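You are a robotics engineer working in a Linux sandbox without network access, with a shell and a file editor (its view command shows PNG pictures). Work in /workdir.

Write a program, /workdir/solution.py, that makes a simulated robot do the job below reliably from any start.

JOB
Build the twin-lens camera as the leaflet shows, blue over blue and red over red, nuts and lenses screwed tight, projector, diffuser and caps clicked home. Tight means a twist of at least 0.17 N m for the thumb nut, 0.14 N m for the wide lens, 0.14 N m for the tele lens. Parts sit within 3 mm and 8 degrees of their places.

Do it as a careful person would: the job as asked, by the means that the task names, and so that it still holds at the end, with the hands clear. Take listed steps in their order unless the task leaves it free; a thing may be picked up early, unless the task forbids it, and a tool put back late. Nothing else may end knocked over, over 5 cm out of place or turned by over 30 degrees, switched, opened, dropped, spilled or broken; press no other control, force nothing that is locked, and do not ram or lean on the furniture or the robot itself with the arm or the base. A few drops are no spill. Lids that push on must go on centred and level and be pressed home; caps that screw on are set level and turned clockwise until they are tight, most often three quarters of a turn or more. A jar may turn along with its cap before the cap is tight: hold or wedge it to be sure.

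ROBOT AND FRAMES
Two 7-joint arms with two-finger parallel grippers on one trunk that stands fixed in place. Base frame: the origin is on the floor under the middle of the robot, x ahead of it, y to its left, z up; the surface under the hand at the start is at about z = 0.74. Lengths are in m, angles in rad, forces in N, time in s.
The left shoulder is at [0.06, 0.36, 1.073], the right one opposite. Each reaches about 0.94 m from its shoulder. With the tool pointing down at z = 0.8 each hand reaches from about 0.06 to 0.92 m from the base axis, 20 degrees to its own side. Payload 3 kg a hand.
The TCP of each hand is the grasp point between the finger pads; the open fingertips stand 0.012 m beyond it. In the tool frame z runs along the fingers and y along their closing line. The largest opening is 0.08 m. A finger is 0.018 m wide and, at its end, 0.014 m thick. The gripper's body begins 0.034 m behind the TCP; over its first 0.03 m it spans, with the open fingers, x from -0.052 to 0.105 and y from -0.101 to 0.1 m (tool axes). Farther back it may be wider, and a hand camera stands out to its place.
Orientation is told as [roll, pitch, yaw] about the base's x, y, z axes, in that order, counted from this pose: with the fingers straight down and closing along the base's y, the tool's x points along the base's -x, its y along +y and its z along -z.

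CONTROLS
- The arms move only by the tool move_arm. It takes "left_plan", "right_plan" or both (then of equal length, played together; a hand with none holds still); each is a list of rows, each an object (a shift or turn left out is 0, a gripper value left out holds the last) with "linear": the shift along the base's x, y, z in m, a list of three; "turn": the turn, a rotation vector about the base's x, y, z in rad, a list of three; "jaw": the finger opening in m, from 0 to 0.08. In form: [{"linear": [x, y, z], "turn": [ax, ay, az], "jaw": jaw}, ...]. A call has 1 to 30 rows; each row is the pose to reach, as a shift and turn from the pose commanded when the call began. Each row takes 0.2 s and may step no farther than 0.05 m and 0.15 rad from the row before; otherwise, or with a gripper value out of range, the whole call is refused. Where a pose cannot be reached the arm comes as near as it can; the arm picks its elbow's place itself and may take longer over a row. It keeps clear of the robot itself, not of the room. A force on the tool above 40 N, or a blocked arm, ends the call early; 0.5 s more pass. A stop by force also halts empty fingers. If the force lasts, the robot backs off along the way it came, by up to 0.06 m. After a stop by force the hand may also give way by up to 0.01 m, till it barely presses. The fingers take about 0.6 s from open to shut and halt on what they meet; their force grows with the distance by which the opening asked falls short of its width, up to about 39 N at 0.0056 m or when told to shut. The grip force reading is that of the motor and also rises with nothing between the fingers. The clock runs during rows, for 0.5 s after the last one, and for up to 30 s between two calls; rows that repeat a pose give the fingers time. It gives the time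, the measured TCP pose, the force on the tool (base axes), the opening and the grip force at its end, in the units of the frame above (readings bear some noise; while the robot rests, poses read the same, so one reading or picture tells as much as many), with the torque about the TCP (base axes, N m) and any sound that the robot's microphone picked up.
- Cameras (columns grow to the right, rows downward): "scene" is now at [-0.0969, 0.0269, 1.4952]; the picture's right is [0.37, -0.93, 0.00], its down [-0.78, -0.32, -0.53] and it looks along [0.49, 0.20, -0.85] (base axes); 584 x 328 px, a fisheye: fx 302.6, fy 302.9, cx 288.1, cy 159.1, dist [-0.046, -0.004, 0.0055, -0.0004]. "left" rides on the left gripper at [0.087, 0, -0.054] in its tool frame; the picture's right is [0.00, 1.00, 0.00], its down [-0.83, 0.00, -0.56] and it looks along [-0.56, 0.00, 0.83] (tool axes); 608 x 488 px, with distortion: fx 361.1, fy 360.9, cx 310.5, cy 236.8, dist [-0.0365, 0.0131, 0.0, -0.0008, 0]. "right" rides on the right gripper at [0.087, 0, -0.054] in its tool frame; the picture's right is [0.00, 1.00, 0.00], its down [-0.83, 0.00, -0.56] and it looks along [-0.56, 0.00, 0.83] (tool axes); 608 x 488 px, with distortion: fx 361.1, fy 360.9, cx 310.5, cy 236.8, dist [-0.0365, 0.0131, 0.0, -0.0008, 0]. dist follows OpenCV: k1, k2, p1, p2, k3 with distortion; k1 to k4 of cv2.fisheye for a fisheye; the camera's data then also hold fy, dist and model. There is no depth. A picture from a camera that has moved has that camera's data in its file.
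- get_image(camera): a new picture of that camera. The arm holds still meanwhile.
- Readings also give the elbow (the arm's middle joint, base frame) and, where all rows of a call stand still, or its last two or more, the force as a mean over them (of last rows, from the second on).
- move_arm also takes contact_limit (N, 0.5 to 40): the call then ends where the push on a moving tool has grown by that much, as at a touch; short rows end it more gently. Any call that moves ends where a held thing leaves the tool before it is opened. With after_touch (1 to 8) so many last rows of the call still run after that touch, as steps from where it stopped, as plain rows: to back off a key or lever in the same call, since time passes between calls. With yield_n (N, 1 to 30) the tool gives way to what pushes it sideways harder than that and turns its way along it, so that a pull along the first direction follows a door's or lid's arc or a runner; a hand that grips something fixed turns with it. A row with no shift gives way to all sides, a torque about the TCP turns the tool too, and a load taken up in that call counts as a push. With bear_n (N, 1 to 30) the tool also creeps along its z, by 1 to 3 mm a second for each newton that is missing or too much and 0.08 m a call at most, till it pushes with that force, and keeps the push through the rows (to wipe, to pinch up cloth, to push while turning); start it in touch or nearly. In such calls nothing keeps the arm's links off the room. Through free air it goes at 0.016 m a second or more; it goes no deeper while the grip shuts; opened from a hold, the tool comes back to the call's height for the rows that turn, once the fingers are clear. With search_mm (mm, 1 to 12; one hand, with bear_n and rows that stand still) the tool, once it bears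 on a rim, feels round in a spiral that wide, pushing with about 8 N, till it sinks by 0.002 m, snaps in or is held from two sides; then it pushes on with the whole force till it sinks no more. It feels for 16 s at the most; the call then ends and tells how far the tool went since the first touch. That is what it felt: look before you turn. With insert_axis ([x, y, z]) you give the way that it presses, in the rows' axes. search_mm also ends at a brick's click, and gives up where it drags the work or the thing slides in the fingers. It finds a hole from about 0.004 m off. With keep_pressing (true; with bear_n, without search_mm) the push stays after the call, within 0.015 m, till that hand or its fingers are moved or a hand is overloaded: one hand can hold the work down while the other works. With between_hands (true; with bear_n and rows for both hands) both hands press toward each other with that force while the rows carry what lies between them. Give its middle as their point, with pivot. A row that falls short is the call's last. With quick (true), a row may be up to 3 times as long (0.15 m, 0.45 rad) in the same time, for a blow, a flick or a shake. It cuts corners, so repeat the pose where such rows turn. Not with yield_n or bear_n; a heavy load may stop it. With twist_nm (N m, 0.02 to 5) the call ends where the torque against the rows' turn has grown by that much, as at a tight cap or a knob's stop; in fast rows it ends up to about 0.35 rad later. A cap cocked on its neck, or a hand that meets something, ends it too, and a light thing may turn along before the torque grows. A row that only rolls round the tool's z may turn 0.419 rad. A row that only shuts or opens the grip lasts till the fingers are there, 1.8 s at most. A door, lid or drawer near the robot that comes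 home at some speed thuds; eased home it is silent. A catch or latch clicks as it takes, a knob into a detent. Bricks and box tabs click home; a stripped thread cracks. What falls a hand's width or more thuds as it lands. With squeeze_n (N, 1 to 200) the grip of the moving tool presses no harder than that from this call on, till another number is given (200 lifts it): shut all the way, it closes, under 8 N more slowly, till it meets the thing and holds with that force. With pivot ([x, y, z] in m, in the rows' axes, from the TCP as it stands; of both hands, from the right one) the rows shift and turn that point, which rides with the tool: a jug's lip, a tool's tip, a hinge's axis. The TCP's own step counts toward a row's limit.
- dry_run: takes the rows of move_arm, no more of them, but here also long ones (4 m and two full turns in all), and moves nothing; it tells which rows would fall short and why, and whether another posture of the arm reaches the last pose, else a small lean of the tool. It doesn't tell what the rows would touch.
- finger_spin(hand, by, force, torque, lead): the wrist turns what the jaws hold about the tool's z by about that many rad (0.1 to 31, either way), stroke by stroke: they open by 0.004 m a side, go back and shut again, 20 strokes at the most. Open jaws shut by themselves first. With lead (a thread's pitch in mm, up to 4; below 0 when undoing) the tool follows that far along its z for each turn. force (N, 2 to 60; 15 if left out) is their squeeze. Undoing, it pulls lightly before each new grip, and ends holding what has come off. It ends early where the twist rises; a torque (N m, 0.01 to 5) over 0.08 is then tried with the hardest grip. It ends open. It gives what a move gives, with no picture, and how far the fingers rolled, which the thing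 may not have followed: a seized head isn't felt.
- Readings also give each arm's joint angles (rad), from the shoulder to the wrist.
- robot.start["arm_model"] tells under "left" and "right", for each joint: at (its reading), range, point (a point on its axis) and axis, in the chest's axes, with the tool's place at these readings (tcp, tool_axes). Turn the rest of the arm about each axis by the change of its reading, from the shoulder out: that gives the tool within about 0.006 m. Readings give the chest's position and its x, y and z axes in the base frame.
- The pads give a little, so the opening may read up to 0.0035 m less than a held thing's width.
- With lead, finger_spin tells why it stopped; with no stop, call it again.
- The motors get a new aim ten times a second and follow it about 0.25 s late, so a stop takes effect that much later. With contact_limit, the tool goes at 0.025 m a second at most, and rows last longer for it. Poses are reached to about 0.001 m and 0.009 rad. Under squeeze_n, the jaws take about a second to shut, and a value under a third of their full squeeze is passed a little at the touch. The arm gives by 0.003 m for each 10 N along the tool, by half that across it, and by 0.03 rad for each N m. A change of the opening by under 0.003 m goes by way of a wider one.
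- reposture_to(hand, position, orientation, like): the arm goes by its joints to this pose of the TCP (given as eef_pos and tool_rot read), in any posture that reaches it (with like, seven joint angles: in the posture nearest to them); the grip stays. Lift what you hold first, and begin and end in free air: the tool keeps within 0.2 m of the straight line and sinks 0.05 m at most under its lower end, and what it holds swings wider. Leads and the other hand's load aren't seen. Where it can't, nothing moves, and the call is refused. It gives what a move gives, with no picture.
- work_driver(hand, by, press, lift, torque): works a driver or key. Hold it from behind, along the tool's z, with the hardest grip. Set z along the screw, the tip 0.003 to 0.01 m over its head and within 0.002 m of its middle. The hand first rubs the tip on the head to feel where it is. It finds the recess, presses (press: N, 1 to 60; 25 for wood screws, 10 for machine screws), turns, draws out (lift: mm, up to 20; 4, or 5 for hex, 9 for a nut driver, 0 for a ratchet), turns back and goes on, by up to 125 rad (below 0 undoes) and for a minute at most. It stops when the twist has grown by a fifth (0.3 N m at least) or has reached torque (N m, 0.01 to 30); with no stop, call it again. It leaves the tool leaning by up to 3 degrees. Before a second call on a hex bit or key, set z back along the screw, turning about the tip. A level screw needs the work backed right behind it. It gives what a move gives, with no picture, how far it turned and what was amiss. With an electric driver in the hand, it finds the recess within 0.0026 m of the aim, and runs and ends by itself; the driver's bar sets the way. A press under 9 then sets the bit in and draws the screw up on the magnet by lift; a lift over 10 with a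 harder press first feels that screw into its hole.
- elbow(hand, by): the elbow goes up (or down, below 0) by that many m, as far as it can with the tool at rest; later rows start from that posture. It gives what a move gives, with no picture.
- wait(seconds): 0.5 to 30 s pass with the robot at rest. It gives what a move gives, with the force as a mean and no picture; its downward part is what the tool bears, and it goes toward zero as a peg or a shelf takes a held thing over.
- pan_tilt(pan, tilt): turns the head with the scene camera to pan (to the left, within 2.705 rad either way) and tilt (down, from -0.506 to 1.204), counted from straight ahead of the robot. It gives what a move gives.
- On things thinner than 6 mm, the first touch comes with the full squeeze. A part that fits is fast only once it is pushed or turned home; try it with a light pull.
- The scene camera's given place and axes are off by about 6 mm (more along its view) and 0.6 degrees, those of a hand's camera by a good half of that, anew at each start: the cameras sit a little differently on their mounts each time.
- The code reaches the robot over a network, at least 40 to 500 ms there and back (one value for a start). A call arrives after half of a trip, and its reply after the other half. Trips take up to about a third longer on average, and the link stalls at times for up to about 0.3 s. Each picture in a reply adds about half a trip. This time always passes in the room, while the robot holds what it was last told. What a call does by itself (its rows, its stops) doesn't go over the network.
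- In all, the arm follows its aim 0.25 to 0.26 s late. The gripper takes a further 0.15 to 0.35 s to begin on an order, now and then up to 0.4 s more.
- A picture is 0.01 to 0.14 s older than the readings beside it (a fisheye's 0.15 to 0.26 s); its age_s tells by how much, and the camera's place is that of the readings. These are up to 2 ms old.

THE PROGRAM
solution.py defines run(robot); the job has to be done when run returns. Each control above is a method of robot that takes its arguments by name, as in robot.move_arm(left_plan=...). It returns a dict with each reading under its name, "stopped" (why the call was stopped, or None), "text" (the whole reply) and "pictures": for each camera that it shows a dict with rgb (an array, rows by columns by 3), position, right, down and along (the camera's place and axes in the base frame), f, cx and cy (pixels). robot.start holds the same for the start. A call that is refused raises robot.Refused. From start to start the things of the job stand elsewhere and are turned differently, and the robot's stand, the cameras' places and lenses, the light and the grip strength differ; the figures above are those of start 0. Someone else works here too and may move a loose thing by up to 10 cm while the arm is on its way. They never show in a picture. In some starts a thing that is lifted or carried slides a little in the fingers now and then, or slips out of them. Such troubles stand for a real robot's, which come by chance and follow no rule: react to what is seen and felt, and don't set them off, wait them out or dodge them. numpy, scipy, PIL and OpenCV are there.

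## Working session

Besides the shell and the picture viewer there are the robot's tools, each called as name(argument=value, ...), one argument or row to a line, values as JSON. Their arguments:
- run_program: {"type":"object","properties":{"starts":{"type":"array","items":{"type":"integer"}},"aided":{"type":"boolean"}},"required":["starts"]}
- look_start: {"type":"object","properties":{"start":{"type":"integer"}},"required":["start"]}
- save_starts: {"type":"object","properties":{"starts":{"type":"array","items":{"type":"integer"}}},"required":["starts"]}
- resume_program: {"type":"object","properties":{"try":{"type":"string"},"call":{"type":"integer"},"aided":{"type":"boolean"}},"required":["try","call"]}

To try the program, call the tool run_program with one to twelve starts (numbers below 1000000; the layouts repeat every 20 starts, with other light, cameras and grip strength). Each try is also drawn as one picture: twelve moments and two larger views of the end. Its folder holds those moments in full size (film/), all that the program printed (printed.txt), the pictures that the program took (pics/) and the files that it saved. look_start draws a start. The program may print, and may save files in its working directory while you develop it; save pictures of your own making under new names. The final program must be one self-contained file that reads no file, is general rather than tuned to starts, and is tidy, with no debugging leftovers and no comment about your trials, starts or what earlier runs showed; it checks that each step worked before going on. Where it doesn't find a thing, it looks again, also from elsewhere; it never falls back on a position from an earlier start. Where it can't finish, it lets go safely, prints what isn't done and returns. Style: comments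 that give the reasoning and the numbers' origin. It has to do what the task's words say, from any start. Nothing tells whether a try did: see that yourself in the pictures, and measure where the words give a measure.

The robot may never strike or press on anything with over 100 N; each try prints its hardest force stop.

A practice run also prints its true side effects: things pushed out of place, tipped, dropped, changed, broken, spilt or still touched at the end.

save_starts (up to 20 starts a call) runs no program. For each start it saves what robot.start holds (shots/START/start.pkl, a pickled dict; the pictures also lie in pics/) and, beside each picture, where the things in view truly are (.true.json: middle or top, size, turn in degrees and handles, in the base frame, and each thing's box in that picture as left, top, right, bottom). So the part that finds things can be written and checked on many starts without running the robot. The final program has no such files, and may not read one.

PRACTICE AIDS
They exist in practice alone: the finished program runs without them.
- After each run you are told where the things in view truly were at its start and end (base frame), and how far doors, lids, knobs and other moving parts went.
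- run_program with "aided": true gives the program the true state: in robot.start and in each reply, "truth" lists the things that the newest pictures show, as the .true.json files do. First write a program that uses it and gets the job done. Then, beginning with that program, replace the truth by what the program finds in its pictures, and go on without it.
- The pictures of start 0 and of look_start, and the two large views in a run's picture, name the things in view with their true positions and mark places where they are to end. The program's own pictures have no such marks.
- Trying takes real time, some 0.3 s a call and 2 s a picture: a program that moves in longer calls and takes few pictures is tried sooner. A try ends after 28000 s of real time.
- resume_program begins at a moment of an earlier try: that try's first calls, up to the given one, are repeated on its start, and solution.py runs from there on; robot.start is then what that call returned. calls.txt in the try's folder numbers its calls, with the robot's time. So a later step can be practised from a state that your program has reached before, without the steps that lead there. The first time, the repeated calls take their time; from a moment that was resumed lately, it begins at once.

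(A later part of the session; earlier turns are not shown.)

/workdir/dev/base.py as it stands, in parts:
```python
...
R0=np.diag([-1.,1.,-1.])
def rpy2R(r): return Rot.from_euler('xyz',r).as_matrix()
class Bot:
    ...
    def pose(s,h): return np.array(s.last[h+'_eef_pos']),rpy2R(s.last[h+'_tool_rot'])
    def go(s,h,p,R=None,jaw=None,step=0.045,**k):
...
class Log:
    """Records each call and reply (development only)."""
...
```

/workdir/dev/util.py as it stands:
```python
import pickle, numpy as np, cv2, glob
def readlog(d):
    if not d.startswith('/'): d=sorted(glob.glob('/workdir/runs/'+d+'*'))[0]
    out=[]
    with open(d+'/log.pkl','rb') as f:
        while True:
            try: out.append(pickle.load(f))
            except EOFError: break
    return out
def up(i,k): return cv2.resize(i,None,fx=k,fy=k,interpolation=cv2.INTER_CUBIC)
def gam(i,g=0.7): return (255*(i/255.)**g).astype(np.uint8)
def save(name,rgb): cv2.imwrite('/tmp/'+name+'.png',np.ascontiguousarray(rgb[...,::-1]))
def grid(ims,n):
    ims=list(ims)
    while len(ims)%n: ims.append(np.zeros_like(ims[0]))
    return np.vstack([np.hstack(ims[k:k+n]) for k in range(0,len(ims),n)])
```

```bash
cd /workdir; sed -e 's/the force on the tool changed.*/TOUCH/' -e "s/'name': //;s/'foot_top_z'//" runs/005_start0/printed.txt | grep -v '^stopped.*TOUCH' | cut -c1-230 | head -135; python3 - <<'E'
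import sys; sys.path.insert(0,'dev')
from util import *
L=readlog('005')
P=[list(e['pictures'].values())[0]['rgb'][::-1,::-1] for n,nm,k,e in L if nm=='get_image']
save('a',grid([gam(up(p[0:200,198:398],2),0.6) for p in P[1::2]],4))
E
```

```text
arrive t 1.6 [-0.3  1.1 -2.2] [0. 0. 0.]
 wait t 3.1 [-0.2  1.1 -2.2] [0. 0. 2.]
 wait t 5.1 [-0.2  1.1 -2.2] [0. 0. 0.]
 fix t 6.4 [ 1.1 -0.1  1. ] [0. 0. 2.]
 fix t 7.5 [-0.9 -1.   0.7] [0. 0. 2.]
 fix t 8.9 [ 0.4 -0.5 -0.5] [0. 0. 0.]
 fix t 10.0 [ 0.3 -0.6  0.8] [0. 0. 2.]
 down t 11.2 [ 0.  -0.7  0.1] [0. 0. 0.]
 down t 12.4 [ 0.2 -0.7  0.4] [0. 0. 0.]
 down t 13.5 [ 1.3 -0.2  0.3] [0. 0. 0.]
 down t 14.7 [-0.5 -0.6  0.5] [0. 0. 2.]
 +.3 t 15.8 [-0.5  0.7  0.5] [0. 0. 0.]
 +.3 t 17.1 [-0.5  0.6  0.6] [0. 0. 2.]
 +.3 t 18.2 [0.6 0.8 0.8] [0. 0. 0.]
 +.3 t 19.5 [0.5 1.  1.7] [0. 0. 0.]
arrive t 21.6 [ 4.1 -2.2  1. ] [3. 2. 2.]
 wait t 23.1 [ 3.1 -1.   0.4] [0. 0. 2.]
 wait t 25.1 [ 3.1 -1.   0.3] [0. 0. 2.]
 fix t 26.5 [-0.2 -0.2  0.3] [0. 0. 2.]
 fix t 27.6 [-0.9 -0.1  0.5] [0. 0. 0.]
 fix t 28.8 [-1.  -0.1 -1.1] [0. 0. 0.]
 fix t 29.9 [ 0.6  0.2 -0.7] [0. 0. 0.]
 down t 31.2 [-1.   0.3 -0.4] [0. 0. 0.]
 down t 32.3 [-0.9  0.6 -0.2] [0. 0. 2.]
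 down t 33.6 [-1.   0.8 -1. ] [0. 0. 2.]
 down t 34.8 [ 0.1  0.7 -1.4] [0. 0. 2.]
 +.3 t 35.9 [-0.1  0.7 -0.8] [0. 0. 0.]
 +.3 t 37.2 [ 0.   0.7 -0.8] [0. 0. 0.]
 +.3 t 38.5 [ 0.   0.7 -0.8] [0. 0. 2.]
 +.3 t 39.6 [ 0.2  1.7 -0.9] [0. 0. 2.]
arrive t 42.4 [ 0.5  2.2 -0.1] [-4. -2. -2.]
 wait t 44.0 [ 0.9  1.8 -0.4] [0. 0. 2.]
 wait t 45.9 [ 0.9  1.8 -0.4] [0. 0. 2.]
 fix t 47.1 [-1.  -0.4  0.5] [0. 0. 0.]
 fix t 48.3 [ 0.   0.  -0.3] [0. 0. 2.]
 fix t 49.5 [ 0.4 -0.9 -0.6] [0. 0. 0.]
 fix t 50.7 [ 1.5 -0.5  0.7] [0. 0. 2.]
 down t 52.0 [0.  0.1 0.7] [0. 0. 2.]
 down t 53.1 [ 0.3 -1.   0.9] [0. 0. 0.]
 down t 54.4 [ 0.  -1.3  0.7] [0. 0. 0.]
 down t 55.6 [-0.4 -1.1  1.4] [0. 0. 0.]
 +.3 t 56.8 [-0.6 -1.3  0.4] [0. 0. 2.]
 +.3 t 58.0 [-0.7 -1.2  0.4] [0. 0. 2.]
 +.3 t 59.2 [ 0.5 -0.7  0.5] [0. 0. 2.]
 +.3 t 60.4 [ 1.1 -0.5  1.4] [0. 0. 0.]
spacer 65.7 [0.5015, 0.0978, 0.7656] [0.0, -0.5, 0.4] 0.0598 0.1 None
    [{'spacer', 'centre': [0.499, 0.101, 0.755], 'size': [0.016, 0.015, 0.03], 'yaw': 10.0, 'tilt': 0, : [0.74, 0.77]}]
 shut 70.3 [0.5014, 0.0979, 0.7655] [0.0, 0.7, -0.5] 0.0152 16.6 None
 shut 71.9 [0.5015, 0.098, 0.7655] [0.4, 0.5, 0.2] 0.0152 16.3 None
 up 75.2 [0.5014, 0.0972, 0.8291] [0.9, 0.6, -1.1] 0.0152 16.8 None
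[0.06, 0.18, 0.04]
    [{'spacer', 'centre': [0.499, 0.097, 0.819], 'size': [0.016, 0.015, 0.03], 'yaw': 8.0, 'tilt': 0, : [0.804, 0.833]}]
 touch 79.4 [0.5019, 0.0999, 0.7652] [0.2, 0.1, 0.4] 0.0152 16.6 stopped in row 4 (left hand): TOUCH
 open 81.1 [0.5019, 0.0998, 0.7652] [-0.6, -0.8, -0.3] 0.0602 0.0 None
diffuser 87.2 [0.613, 0.2357, 0.7574] [0.4, 0.1, 1.2] 0.0602 0.1 None
    [{'diffuser', 'centre': [0.612, 0.235, 0.749], 'size': [0.024, 0.024, 0.018], 'yaw': 86.0, 'tilt': 0, : [0.74, 0.757]}]
 shut 91.5 [0.6128, 0.2358, 0.7574] [-0.4, -0.7, -0.2] 0.0227 14.8 None
 shut 92.9 [0.6129, 0.2358, 0.7574] [0.1, -1.2, 0.1] 0.0227 15.2 None
 up 96.3 [0.6148, 0.2363, 0.8169] [-0.3, 0.6, -0.5] 0.0227 14.8 None
[0.07, -0.08, 0.13]
    [{'diffuser', 'centre': [0.614, 0.236, 0.809], 'size': [0.024, 0.024, 0.018], 'yaw': 86.0, 'tilt': 0, : [0.8, 0.817]}]
 touch 100.5 [0.6155, 0.2361, 0.7575] [0.8, 0.3, -0.1] 0.0227 15.3 stopped in row 4 (left hand): TOUCH
 open 102.2 [0.6162, 0.2362, 0.7574] [-0.4, -0.4, 0.2] 0.06 0.0 None
light baffle 109.3 [0.5527, 0.546, 0.7559] [0.1, 0.3, -1.0] 0.06 0.1 None
    [{'light baffle', 'centre': [0.55, 0.546, 0.751], 'size': [0.034, 0.033, 0.023], 'yaw': 112.0, 'tilt': 0, : [0.74, 0.763]}]
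 shut 112.9 [0.5526, 0.5461, 0.7558] [-0.2, 0.6, 0.4] 0.0333 15.3 None
 shut 114.5 [0.5526, 0.5461, 0.7558] [0.1, -0.4, 0.5] 0.0333 15.6 None
 up 117.8 [0.5523, 0.5439, 0.815] [0.3, 0.1, -0.2] 0.0333 15.0 None
[-0.14, -0.06, -0.04]
    [{'light baffle', 'centre': [0.55, 0.544, 0.811], 'size': [0.034, 0.033, 0.023], 'yaw': 112.0, 'tilt': 0, : [0.799, 0.822]}]
 touch 121.8 [0.5536, 0.5449, 0.7559] [0.6, -0.5, 0.3] 0.0333 15.2 stopped in row 4 (left hand): TOUCH
 open 123.5 [0.5536, 0.5449, 0.7558] [0.4, -0.5, 0.4] 0.0603 0.1 None
filter cell 129.9 [0.6762, 0.3705, 0.7628] [3.0, -1.9, 11.5] 0.0601 0.1 None
    [{'filter cell', 'centre': [0.673, 0.369, 0.747], 'size': [0.02, 0.02, 0.014], 'yaw': 92.0, 'tilt': 0, : [0.74, 0.754]}]
 shut 134.2 [0.6751, 0.3714, 0.7609] [0.8, 1.2, 8.1] 0.0187 14.7 None
 shut 135.7 [0.6751, 0.3714, 0.7609] [1.1, 1.6, 7.5] 0.0187 15.8 None
 up 139.0 [0.6773, 0.3713, 0.8167] [-0.4, 0.9, 0.6] 0.0187 14.4 None
[0.05, -0.21, -0.16]
    [{'filter cell', 'centre': [0.675, 0.371, 0.803], 'size': [0.02, 0.02, 0.014], 'yaw': 93.0, 'tilt': 0, : [0.796, 0.81]}]
 touch 142.6 [0.6734, 0.3687, 0.7613] [0.6, -0.2, 1.0] 0.0187 15.1 stopped in row 3 (left hand): TOUCH
 open 144.7 [0.6734, 0.3685, 0.7616] [0.4, -1.0, 1.7] 0.0599 0.1 None
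sensor board 150.8 [0.6755, 0.2641, 0.7583] [0.0, 0.8, 0.1] 0.06 0.1 None
    [{'sensor board', 'centre': [0.674, 0.262, 0.747], 'size': [0.038, 0.038, 0.014], 'yaw': -57.0, 'tilt': 0, : [0.74, 0.754]}]
 shut 154.4 [0.6757, 0.2642, 0.7582] [0.3, -0.6, -0.1] 0.0264 14.4 None
 shut 156.0 [0.6757, 0.2642, 0.7582] [0.2, 0.2, -0.5] 0.0264 15.0 None
 up 159.5 [0.6738, 0.2645, 0.819] [0.1, -0.6, 0.1] 0.0264 14.9 None
[0.23, 0.05, -0.06]
    [{'sensor board', 'centre': [0.673, 0.265, 0.808], 'size': [0.038, 0.038, 0.014], 'yaw': -57.0, 'tilt': 0, : [0.801, 0.815]}]
 touch 163.3 [0.673, 0.2633, 0.7582] [0.2, 0.9, -0.1] 0.0264 14.8 stopped in row 4 (left hand): TOUCH
 open 164.9 [0.6731, 0.2633, 0.7582] [0.1, 0.4, 0.4] 0.0602 0.0 None
thumb nut 171.3 [0.5545, 0.0404, 0.7565] [-0.4, 0.5, -0.3] 0.0602 0.0 None
    [{'thumb nut', 'centre': [0.548, 0.029, 0.747], 'size': [0.024, 0.024, 0.014], 'yaw': -106.0, 'tilt': 0, : [0.74, 0.754]}]
 shut 175.4 [0.5544, 0.0405, 0.7564] [0.2, 0.2, -0.3] 0.0227 16.0 None
 shut 176.8 [0.5544, 0.0404, 0.7564] [0.1, 0.0, 0.0] 0.0227 15.1 None
 up 180.2 [0.5551, 0.0384, 0.7932] [0.4, 0.9, 0.5] 0.0227 15.7 None
[0.09, -0.12, -0.03]
    [{'thumb nut', 'centre': [0.549, 0.039, 0.784], 'size': [0.024, 0.024, 0.014], 'yaw': -105.0, 'tilt': 1, : [0.777, 0.791]}]
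stopped stopped in row 2 (left hand): the force on the tool passed its limit at 40 N (the readings are from after the stop); the commanded pose is now the measured one
 touch 184.6 [0.5477, 0.0297, 0.753] [-0.3, -0.2, -0.2] 0.0228 15.5 None
 open 186.1 [0.5478, 0.0299, 0.753] [0.6, -0.3, -0.2] 0.0601 0.0 None
dot projector 195.0 [0.6929, -0.2341, 0.7658] [-0.2, 0.7, -0.4] 0.06 0.2 None
    [{'dot projector', 'centre': [0.691, -0.233, 0.753], 'size': [0.022, 0.022, 0.027], 'yaw': 89.0, 'tilt': 0, : [0.74, 0.767]}]
 shut 199.2 [0.6929, -0.2342, 0.7656] [0.5, -0.1, 0.5] 0.0214 14.4 None
 shut 200.6 [0.6929, -0.2341, 0.7656] [-0.2, -0.4, -0.4] 0.0214 14.7 None
 up 204.0 [0.6926, -0.2326, 0.823] [-0.3, 0.0, 0.2] 0.0214 14.3 None
[0.08, -0.11, -0.16]
    [{'dot projector', 'centre': [0.691, -0.233, 0.811], 'size': [0.022, 0.022, 0.027], 'yaw': 88.0, 'tilt': 0, : [0.798, 0.825]}]
 touch 208.0 [0.6917, -0.2325, 0.7655] [0.3, -0.1, -0.4] 0.0214 13.6 stopped in row 3 (right hand): TOUCH
 open 209.6 [0.6918, -0.2325, 0.7655] [0.2, 0.7, -0.2] 0.0604 0.0 None
wide lens 216.0 [0.698, -0.047, 0.7749] [1.0, 0.8, -0.3] 0.0604 0.1 None
    [{'wide lens', 'centre': [0.701, -0.045, 0.76], 'size': [0.04, 0.04, 0.04], 'yaw': 91.0, 'tilt': 0, : [0.74, 0.78]}]
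 shut 219.1 [0.6977, -0.047, 0.7749] [-0.1, -0.3, 0.4] 0.0396 15.7 None
 shut 220.5 [0.6977, -0.047, 0.7749] [-1.0, -0.4, -0.3] 0.0396 15.4 None
 up 223.8 [0.6996, -0.0447, 0.836] [0.0, 0.2, -1.5] 0.0396 15.4 None
[0.01, -0.1, -0.75]
    [{'wide lens', 'centre': [0.703, -0.045, 0.821], 'size': [0.04, 0.04, 0.04], 'yaw': 91.0, 'tilt': 0, : [0.801, 0.841]}]
 touch 227.7 [0.6986, -0.0451, 0.7748] [-0.1, -0.3, -0.6] 0.0396 15.5 stopped in row 4 (right hand): TOUCH
 open 229.3 [0.6996, -0.046, 0.7749] [0.5, 0.5, 0.3] 0.0596 0.0 None
tele lens 235.9 [0.4781, -0.0081, 0.7952] [-0.1, 0.5, 1.0] 0.0596 0.1 None
    [{'tele lens', 'centre': [0.478, -0.009, 0.77], 'size': [0.031, 0.031, 0.06], 'yaw': 12.0, 'tilt': 0, : [0.74, 0.8]}]
 shut 239.4 [0.4785, -0.0086, 0.7956] [-0.4, 1.1, -0.7] 0.0304 15.3 None
 shut 240.8 [0.4785, -0.0086, 0.7956] [0.1, 1.0, -0.4] 0.0304 15.4 None
 up 244.1 [0.4809, -0.0096, 0.8526] [0.0, -1.4, -1.2] 0.0304 15.0 None
[-0.14, 0.24, -0.81]
    [{'tele lens', 'centre': [0.481, -0.01, 0.827], 'size': [0.031, 0.031, 0.06], 'yaw': 12.0, 'tilt': 0, : [0.797, 0.857]}]
 touch 248.0 [0.4801, -0.009, 0.7956] [-0.4, 0.1, 0.3] 0.0304 14.8 stopped in row 4 (right hand): TOUCH
 open 249.6 [0.4801, -0.009, 0.7956] [1.3, 1.0, -0.3] 0.0602 0.1 None
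lens cap 255.8 [0.4897, -0.2135, 0.7536] [0.3, 0.1, -1.3] 0.0602 0.0 None
    [{'lens cap', 'centre': [0.49, -0.211, 0.746], 'size': [0.046, 0.046, 0.012], 'yaw': -66.0, 'tilt': 0, : [0.74, 0.752]}]
 shut 258.8 [0.4896, -0.2136, 0.7538] [-0.6, 0.0, -0.1] 0.046 15.7 None
 shut 260.3 [0.4896, -0.2136, 0.7538] [-0.4, 0.2, 0.2] 0.046 15.6 None
 up 263.8 [0.49, -0.2107, 0.813] [0.7, -0.6, -0.2] 0.046 15.3 None
[-0.14, -0.08, 0.21]
    [{'lens cap', 'centre': [0.491, -0.211, 0.805], 'size': [0.046, 0.046, 0.012], 'yaw': -66.0, 'tilt': 0, : [0.799, 0.811]}]
 touch 267.8 [0.4891, -0.2126, 0.7536] [0.2, 0.2, -0.1] 0.046 16.0 stopped in row 4 (right hand): TOUCH
```

View /tmp/a.png

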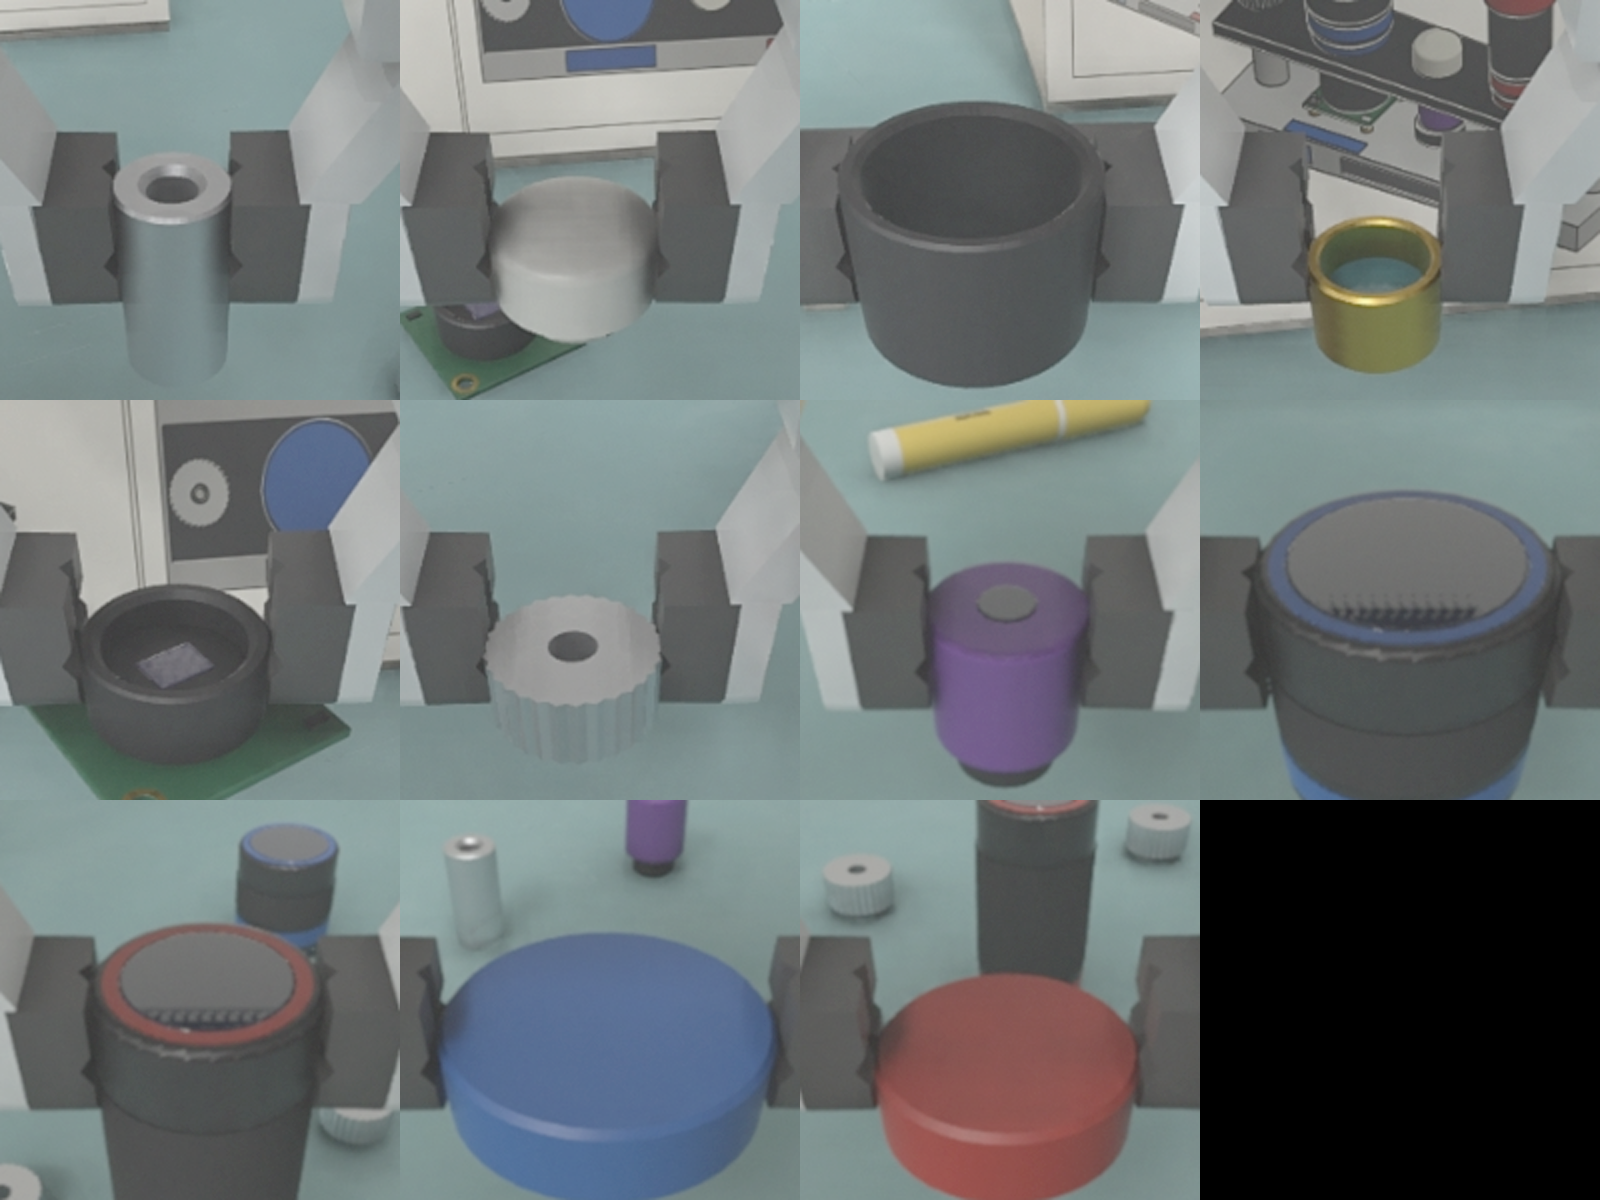

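```bash
cd /workdir; python3 - <<'E'
import sys; sys.path.insert(0,'dev')
from util import *
L=readlog('005')
for n,nm,k,e in L[:31]:
    print(n,nm,e['left_joint angles'],e['left_eef_pos'],e['left_tool_rot'], e['right_joint angles'][:4],e['right_eef_pos'])
seen=set()
for n,nm,k,e in L:
    for l in e['text'].split('\n'):
        key=l.split(':')[0]
        if key not in seen or 'short' in l: seen.add(key); print(n,l)
E
```

```text
1 move_arm [0.021, 0.087, 0.11, 2.588, -0.023, 0.466, 0.15] [0.4997, 0.3011, 0.8678] [0.0, 0.0, 0.0] [0.436, 0.031, 0.077, 2.239] [0.5194, -0.1011, 0.995]
2 wait [0.021, 0.086, 0.11, 2.59, -0.021, 0.466, 0.148] [0.4998, 0.3011, 0.8678] [0.0, 0.0, 0.002] [0.436, 0.031, 0.077, 2.239] [0.5196, -0.1011, 0.995]
3 wait [0.021, 0.086, 0.11, 2.59, -0.021, 0.466, 0.148] [0.4998, 0.3011, 0.8678] [0.0, 0.0, 0.0] [0.436, 0.031, 0.077, 2.239] [0.5196, -0.1011, 0.995]
4 move_arm [0.023, 0.082, 0.11, 2.585, -0.019, 0.476, 0.15] [0.5011, 0.2999, 0.871] [0.0, 0.0, 0.002] [0.436, 0.031, 0.077, 2.239] [0.5196, -0.1011, 0.995]
5 move_arm [0.023, 0.079, 0.112, 2.59, -0.019, 0.473, 0.154] [0.4991, 0.299, 0.8707] [0.0, 0.0, 0.002] [0.436, 0.031, 0.077, 2.239] [0.5197, -0.1011, 0.9949]
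6 move_arm [0.023, 0.082, 0.112, 2.587, -0.021, 0.471, 0.152] [0.5004, 0.2995, 0.8695] [0.0, 0.0, 0.0] [0.436, 0.031, 0.077, 2.239] [0.5197, -0.1011, 0.9949]
7 move_arm [0.023, 0.08, 0.112, 2.587, -0.019, 0.475, 0.152] [0.5003, 0.2994, 0.8708] [0.0, 0.0, 0.002] [0.436, 0.031, 0.077, 2.239] [0.5196, -0.1011, 0.9949]
8 move_arm [0.023, 0.096, 0.11, 2.587, -0.024, 0.459, 0.155] [0.5, 0.2993, 0.8651] [0.0, 0.0, 0.0] [0.436, 0.031, 0.077, 2.239] [0.5195, -0.1011, 0.995]
9 move_arm [0.023, 0.11, 0.108, 2.587, -0.028, 0.445, 0.157] [0.5002, 0.2993, 0.8604] [0.0, 0.0, 0.0] [0.436, 0.031, 0.077, 2.239] [0.5196, -0.1012, 0.995]
10 move_arm [0.023, 0.126, 0.106, 2.583, -0.031, 0.435, 0.159] [0.5013, 0.2998, 0.8553] [0.0, 0.0, 0.0] [0.436, 0.031, 0.077, 2.239] [0.5197, -0.1011, 0.9949]
11 move_arm [0.024, 0.136, 0.106, 2.587, -0.035, 0.419, 0.164] [0.4995, 0.2994, 0.8505] [0.0, 0.0, 0.002] [0.436, 0.031, 0.077, 2.239] [0.5195, -0.1011, 0.995]
12 move_arm [0.023, 0.134, 0.105, 2.588, -0.035, 0.419, 0.161] [0.4995, 0.3007, 0.8505] [0.0, 0.0, 0.0] [0.436, 0.031, 0.077, 2.239] [0.5197, -0.1012, 0.9949]
13 move_arm [0.023, 0.134, 0.105, 2.588, -0.035, 0.419, 0.161] [0.4995, 0.3006, 0.8506] [0.0, 0.0, 0.002] [0.436, 0.031, 0.077, 2.239] [0.5196, -0.1011, 0.995]
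14 move_arm [0.023, 0.138, 0.105, 2.585, -0.035, 0.421, 0.159] [0.5006, 0.3008, 0.8508] [0.0, 0.0, 0.0] [0.436, 0.031, 0.077, 2.239] [0.5196, -0.1011, 0.995]
15 move_arm [0.023, 0.134, 0.105, 2.587, -0.035, 0.422, 0.159] [0.5005, 0.301, 0.8517] [0.0, 0.0, 0.0] [0.436, 0.031, 0.077, 2.239] [0.5197, -0.1011, 0.9949]
16 move_arm [0.293, 0.487, 0.159, 2.011, -0.126, 0.654, 0.534] [0.6041, 0.0978, 0.851] [0.003, 0.002, 0.002] [0.435, 0.031, 0.077, 2.239] [0.5195, -0.1012, 0.9951]
17 wait [0.29, 0.483, 0.159, 2.021, -0.124, 0.646, 0.531] [0.6031, 0.099, 0.8504] [0.0, 0.0, 0.002] [0.435, 0.031, 0.077, 2.239] [0.5197, -0.1012, 0.995]
18 wait [0.29, 0.483, 0.159, 2.021, -0.122, 0.646, 0.531] [0.6031, 0.099, 0.8503] [0.0, 0.0, 0.002] [0.435, 0.031, 0.077, 2.239] [0.5197, -0.1012, 0.995]
19 move_arm [0.29, 0.476, 0.161, 2.033, -0.122, 0.641, 0.532] [0.5998, 0.0998, 0.8503] [0.0, 0.0, 0.002] [0.435, 0.031, 0.077, 2.239] [0.5197, -0.1014, 0.995]
20 move_arm [0.29, 0.475, 0.161, 2.037, -0.122, 0.637, 0.532] [0.5991, 0.0999, 0.8505] [0.0, 0.0, 0.0] [0.435, 0.031, 0.077, 2.239] [0.5198, -0.1013, 0.995]
21 move_arm [0.291, 0.478, 0.159, 2.037, -0.124, 0.637, 0.532] [0.599, 0.0999, 0.8489] [0.0, 0.0, 0.0] [0.435, 0.031, 0.077, 2.239] [0.5197, -0.1013, 0.995]
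22 move_arm [0.29, 0.48, 0.159, 2.032, -0.124, 0.639, 0.531] [0.6006, 0.1002, 0.8493] [0.0, 0.0, 0.0] [0.435, 0.031, 0.077, 2.239] [0.5197, -0.1013, 0.995]
23 move_arm [0.291, 0.487, 0.157, 2.037, -0.126, 0.627, 0.534] [0.599, 0.1003, 0.8446] [0.0, 0.0, 0.0] [0.435, 0.031, 0.077, 2.239] [0.5197, -0.1013, 0.995]
24 move_arm [0.293, 0.496, 0.155, 2.035, -0.127, 0.62, 0.534] [0.5991, 0.1006, 0.8398] [0.0, 0.0, 0.002] [0.435, 0.031, 0.077, 2.239] [0.5197, -0.1013, 0.995]
25 move_arm [0.295, 0.508, 0.154, 2.033, -0.131, 0.609, 0.536] [0.599, 0.1008, 0.834] [0.0, 0.0, 0.002] [0.435, 0.031, 0.077, 2.239] [0.5197, -0.1013, 0.995]
26 move_arm [0.295, 0.522, 0.15, 2.03, -0.133, 0.599, 0.538] [0.6001, 0.1007, 0.8286] [0.0, 0.0, 0.002] [0.435, 0.031, 0.077, 2.239] [0.5197, -0.1013, 0.995]
27 move_arm [0.295, 0.52, 0.152, 2.032, -0.133, 0.6, 0.538] [0.5999, 0.1007, 0.8292] [0.0, 0.0, 0.0] [0.435, 0.031, 0.077, 2.239] [0.5197, -0.1013, 0.995]
28 move_arm [0.295, 0.52, 0.152, 2.032, -0.133, 0.6, 0.538] [0.6, 0.1007, 0.8292] [0.0, 0.0, 0.0] [0.435, 0.031, 0.077, 2.239] [0.5197, -0.1013, 0.995]
29 move_arm [0.295, 0.52, 0.152, 2.032, -0.133, 0.6, 0.538] [0.6, 0.1007, 0.8292] [0.0, 0.0, 0.002] [0.435, 0.031, 0.077, 2.239] [0.5197, -0.1013, 0.995]
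30 move_arm [0.295, 0.52, 0.15, 2.032, -0.133, 0.6, 0.536] [0.6002, 0.1017, 0.8291] [0.0, 0.0, 0.002] [0.435, 0.031, 0.077, 2.239] [0.5197, -0.1014, 0.995]
31 move_arm [-0.101, -0.126, -0.024, 2.908, 0.002, 0.358, -0.127] [0.4005, 0.4022, 0.8599] [-0.004, -0.002, -0.002] [0.435, 0.031, 0.077, 2.239] [0.5199, -0.1015, 0.9949]
1 time_s: 1.6
1 left_eef_pos: [0.4997, 0.3011, 0.8678]
1 left_tool_rot: [0.0, 0.0, 0.0]
1 left_ft_force: [-0.4, -0.1, 0.3]
1 left_moment: [0.04, -0.03, 0.03]
1 left_opening: 0.0801
1 left_grasp_force: 0.2
1 left_joint angles: [0.021, 0.087, 0.11, 2.588, -0.023, 0.466, 0.15]
1 left_elbow: [0.1673, 0.3505, 1.3816]
1 right_eef_pos: [0.5194, -0.1011, 0.995]
1 right_tool_rot: [0.0, 0.0, 0.001]
1 right_ft_force: [0.4, -0.3, 0.1]
1 right_moment: [0.0, 0.03, 0.0]
1 right_opening: 0.0803
1 right_grasp_force: 0.0
1 right_joint angles: [0.436, 0.031, 0.077, 2.239, -0.003, 0.871, 0.515]
1 right_elbow: [0.1416, -0.3143, 1.3884]
1 left joints allow a turn about the tool's z of: [3.84, -1.92]
1 chest position: [-0.0001, -0.0, 1.073]
1 chest axes: [[1.0, 0.0, 0.0002], [0.0, 1.0, 0.0], [-0.0002, 0.0, 1.0]]
1 head pan, tilt: [0.382, 1.009]
2 left_mean force: [0.1, -0.25, -0.12]
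2 right_mean force: [-0.2, -0.16, 0.04]
49 taken
56 stopped in row 4 (left hand): the force on the tool changed by as much as was asked; the commanded pose now lies on the row's line, as far along as the tool got
95 stopped in row 3 (left hand): the force on the tool changed by as much as was asked; the commanded pose now lies on the row's line, as far along as the tool got
111 left hand out of reach, approached as far as the arm can: row 6 (row 6: the arm would meet the other arm; short by 0.011 m and 0.0 rad)
117 left hand out of reach, approached as far as the arm can: row 2 (row 2: the arm would meet the other arm; short by 0.023 m and 0.0 rad)
120 stops so far: 1, the hardest at 40 N
120 stopped in row 2 (left hand): the force on the tool passed its limit at 40 N (the readings are from after the stop); the commanded pose is now the measured one
123 left hand out of reach, approached as far as the arm can: row 1 (row 1: the arm would meet the other arm; short by 0.037 m and 0.0 rad)
125 right joints allow a turn about the tool's z of: [2.443, -4.363]
135 stopped in row 3 (right hand): the force on the tool changed by as much as was asked; the commanded pose now lies on the row's line, as far along as the tool got
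148 stopped in row 4 (right hand): the force on the tool changed by as much as was asked; the commanded pose now lies on the row's line, as far along as the tool got
```

```bash
cd /workdir; python3 - <<'E'
import sys; sys.path.insert(0,'dev')
from util import *
ims=[]
for s in range(20):
    st=pickle.load(open(f'shots/{s}/start.pkl','rb'))
    ims.append(cv2.resize(st['pictures']['left' if s%2 else 'right']['rgb'][::-1,::-1][110:],None,fx=0.62,fy=0.62,interpolation=cv2.INTER_AREA))
save('a',grid(ims,4))
E
```

```text
(no output)
```

View /tmp/a.png

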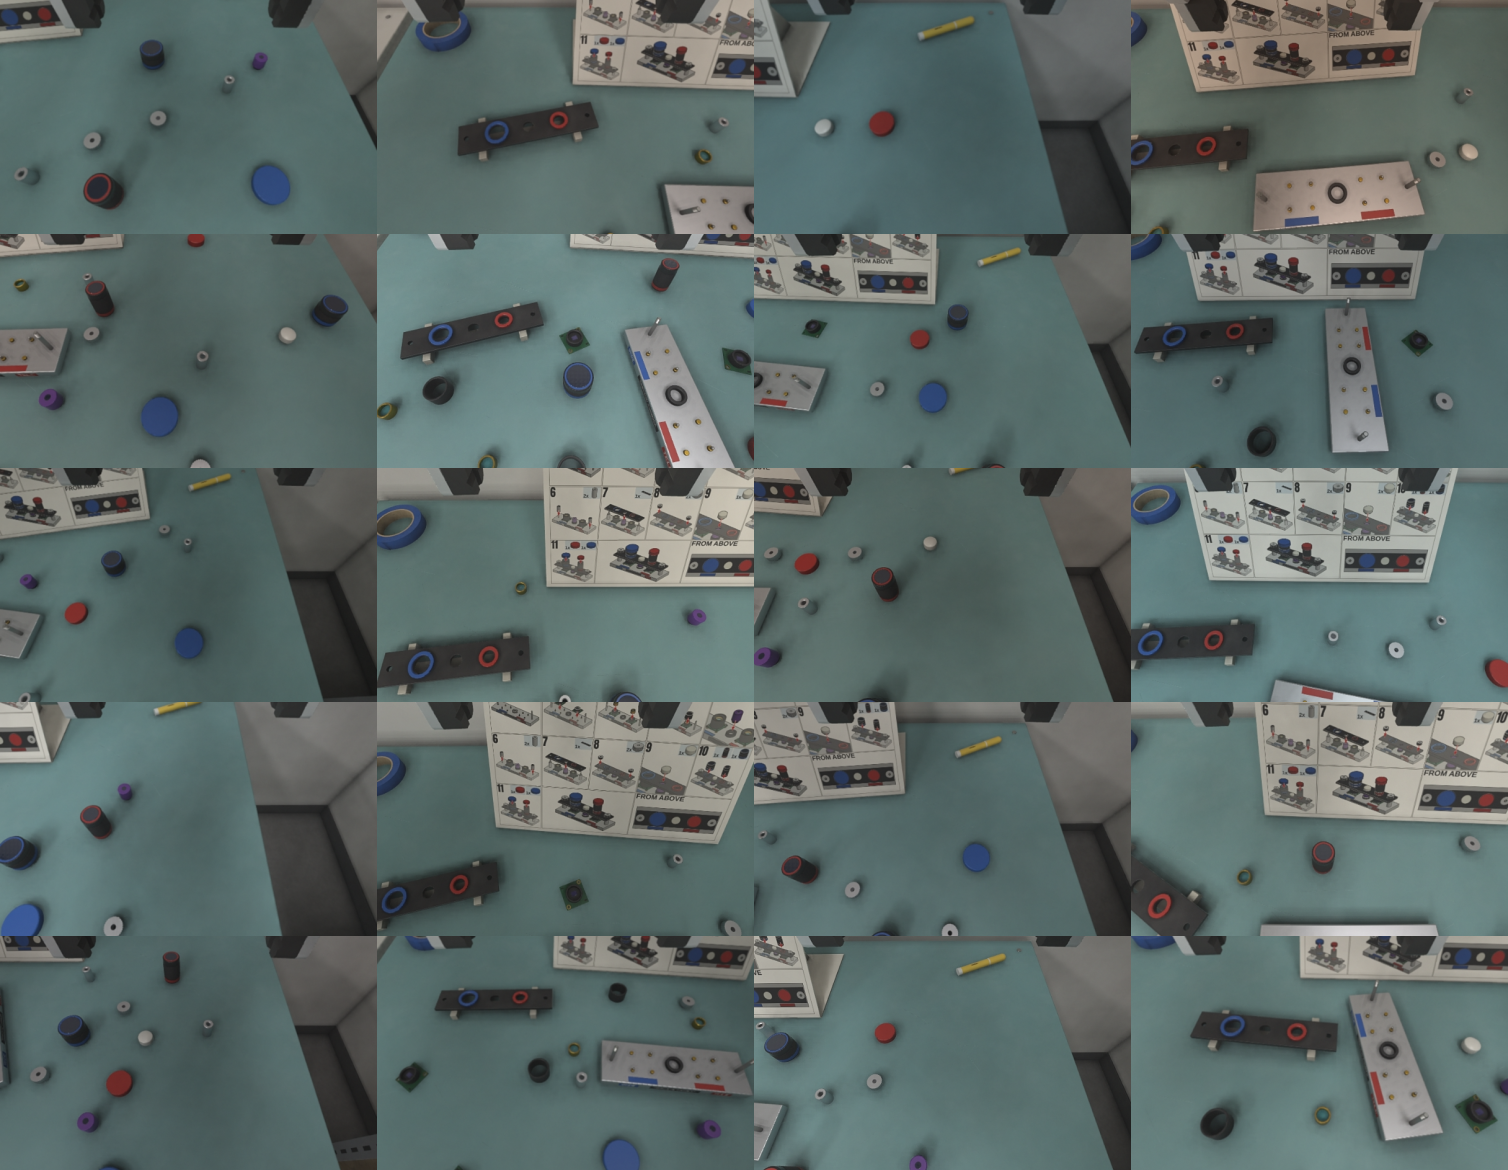

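```bash
cd /workdir; cat dev/base.py > solution.py; cat >> solution.py <<'E'
def run(robot):
    robot=Log(robot)
    b=Bot(robot)
    R=rpy2R([0,0.45,0])
    def shot(h,x,y):
        b.cmd[h]=b.pose(h)
        r=b.go(h,np.array([x,y,1.09])-R@R0@np.array([0.087,0,-0.054]),R)
        for l in r['text'].split('\n'):
            if 'short' in l: print(x,y,l)
        robot.get_image(camera=h)
    b.go('left',[0.4,0.5,1.08])
    shot('right',0.58,-0.2); shot('right',0.40,-0.2)
    b.go('right',[0.32,-0.36,1.05],np.eye(3))
    shot('left',0.40,0.5); shot('left',0.58,0.5); shot('left',0.58,0.15); shot('left',0.40,0.15)
    print(b.last['left_joint angles'],b.last['right_joint angles'])
    robot.pan_tilt(pan=0,tilt=0.6); robot.get_image(camera='scene')
E
```

```text
(no output)
```

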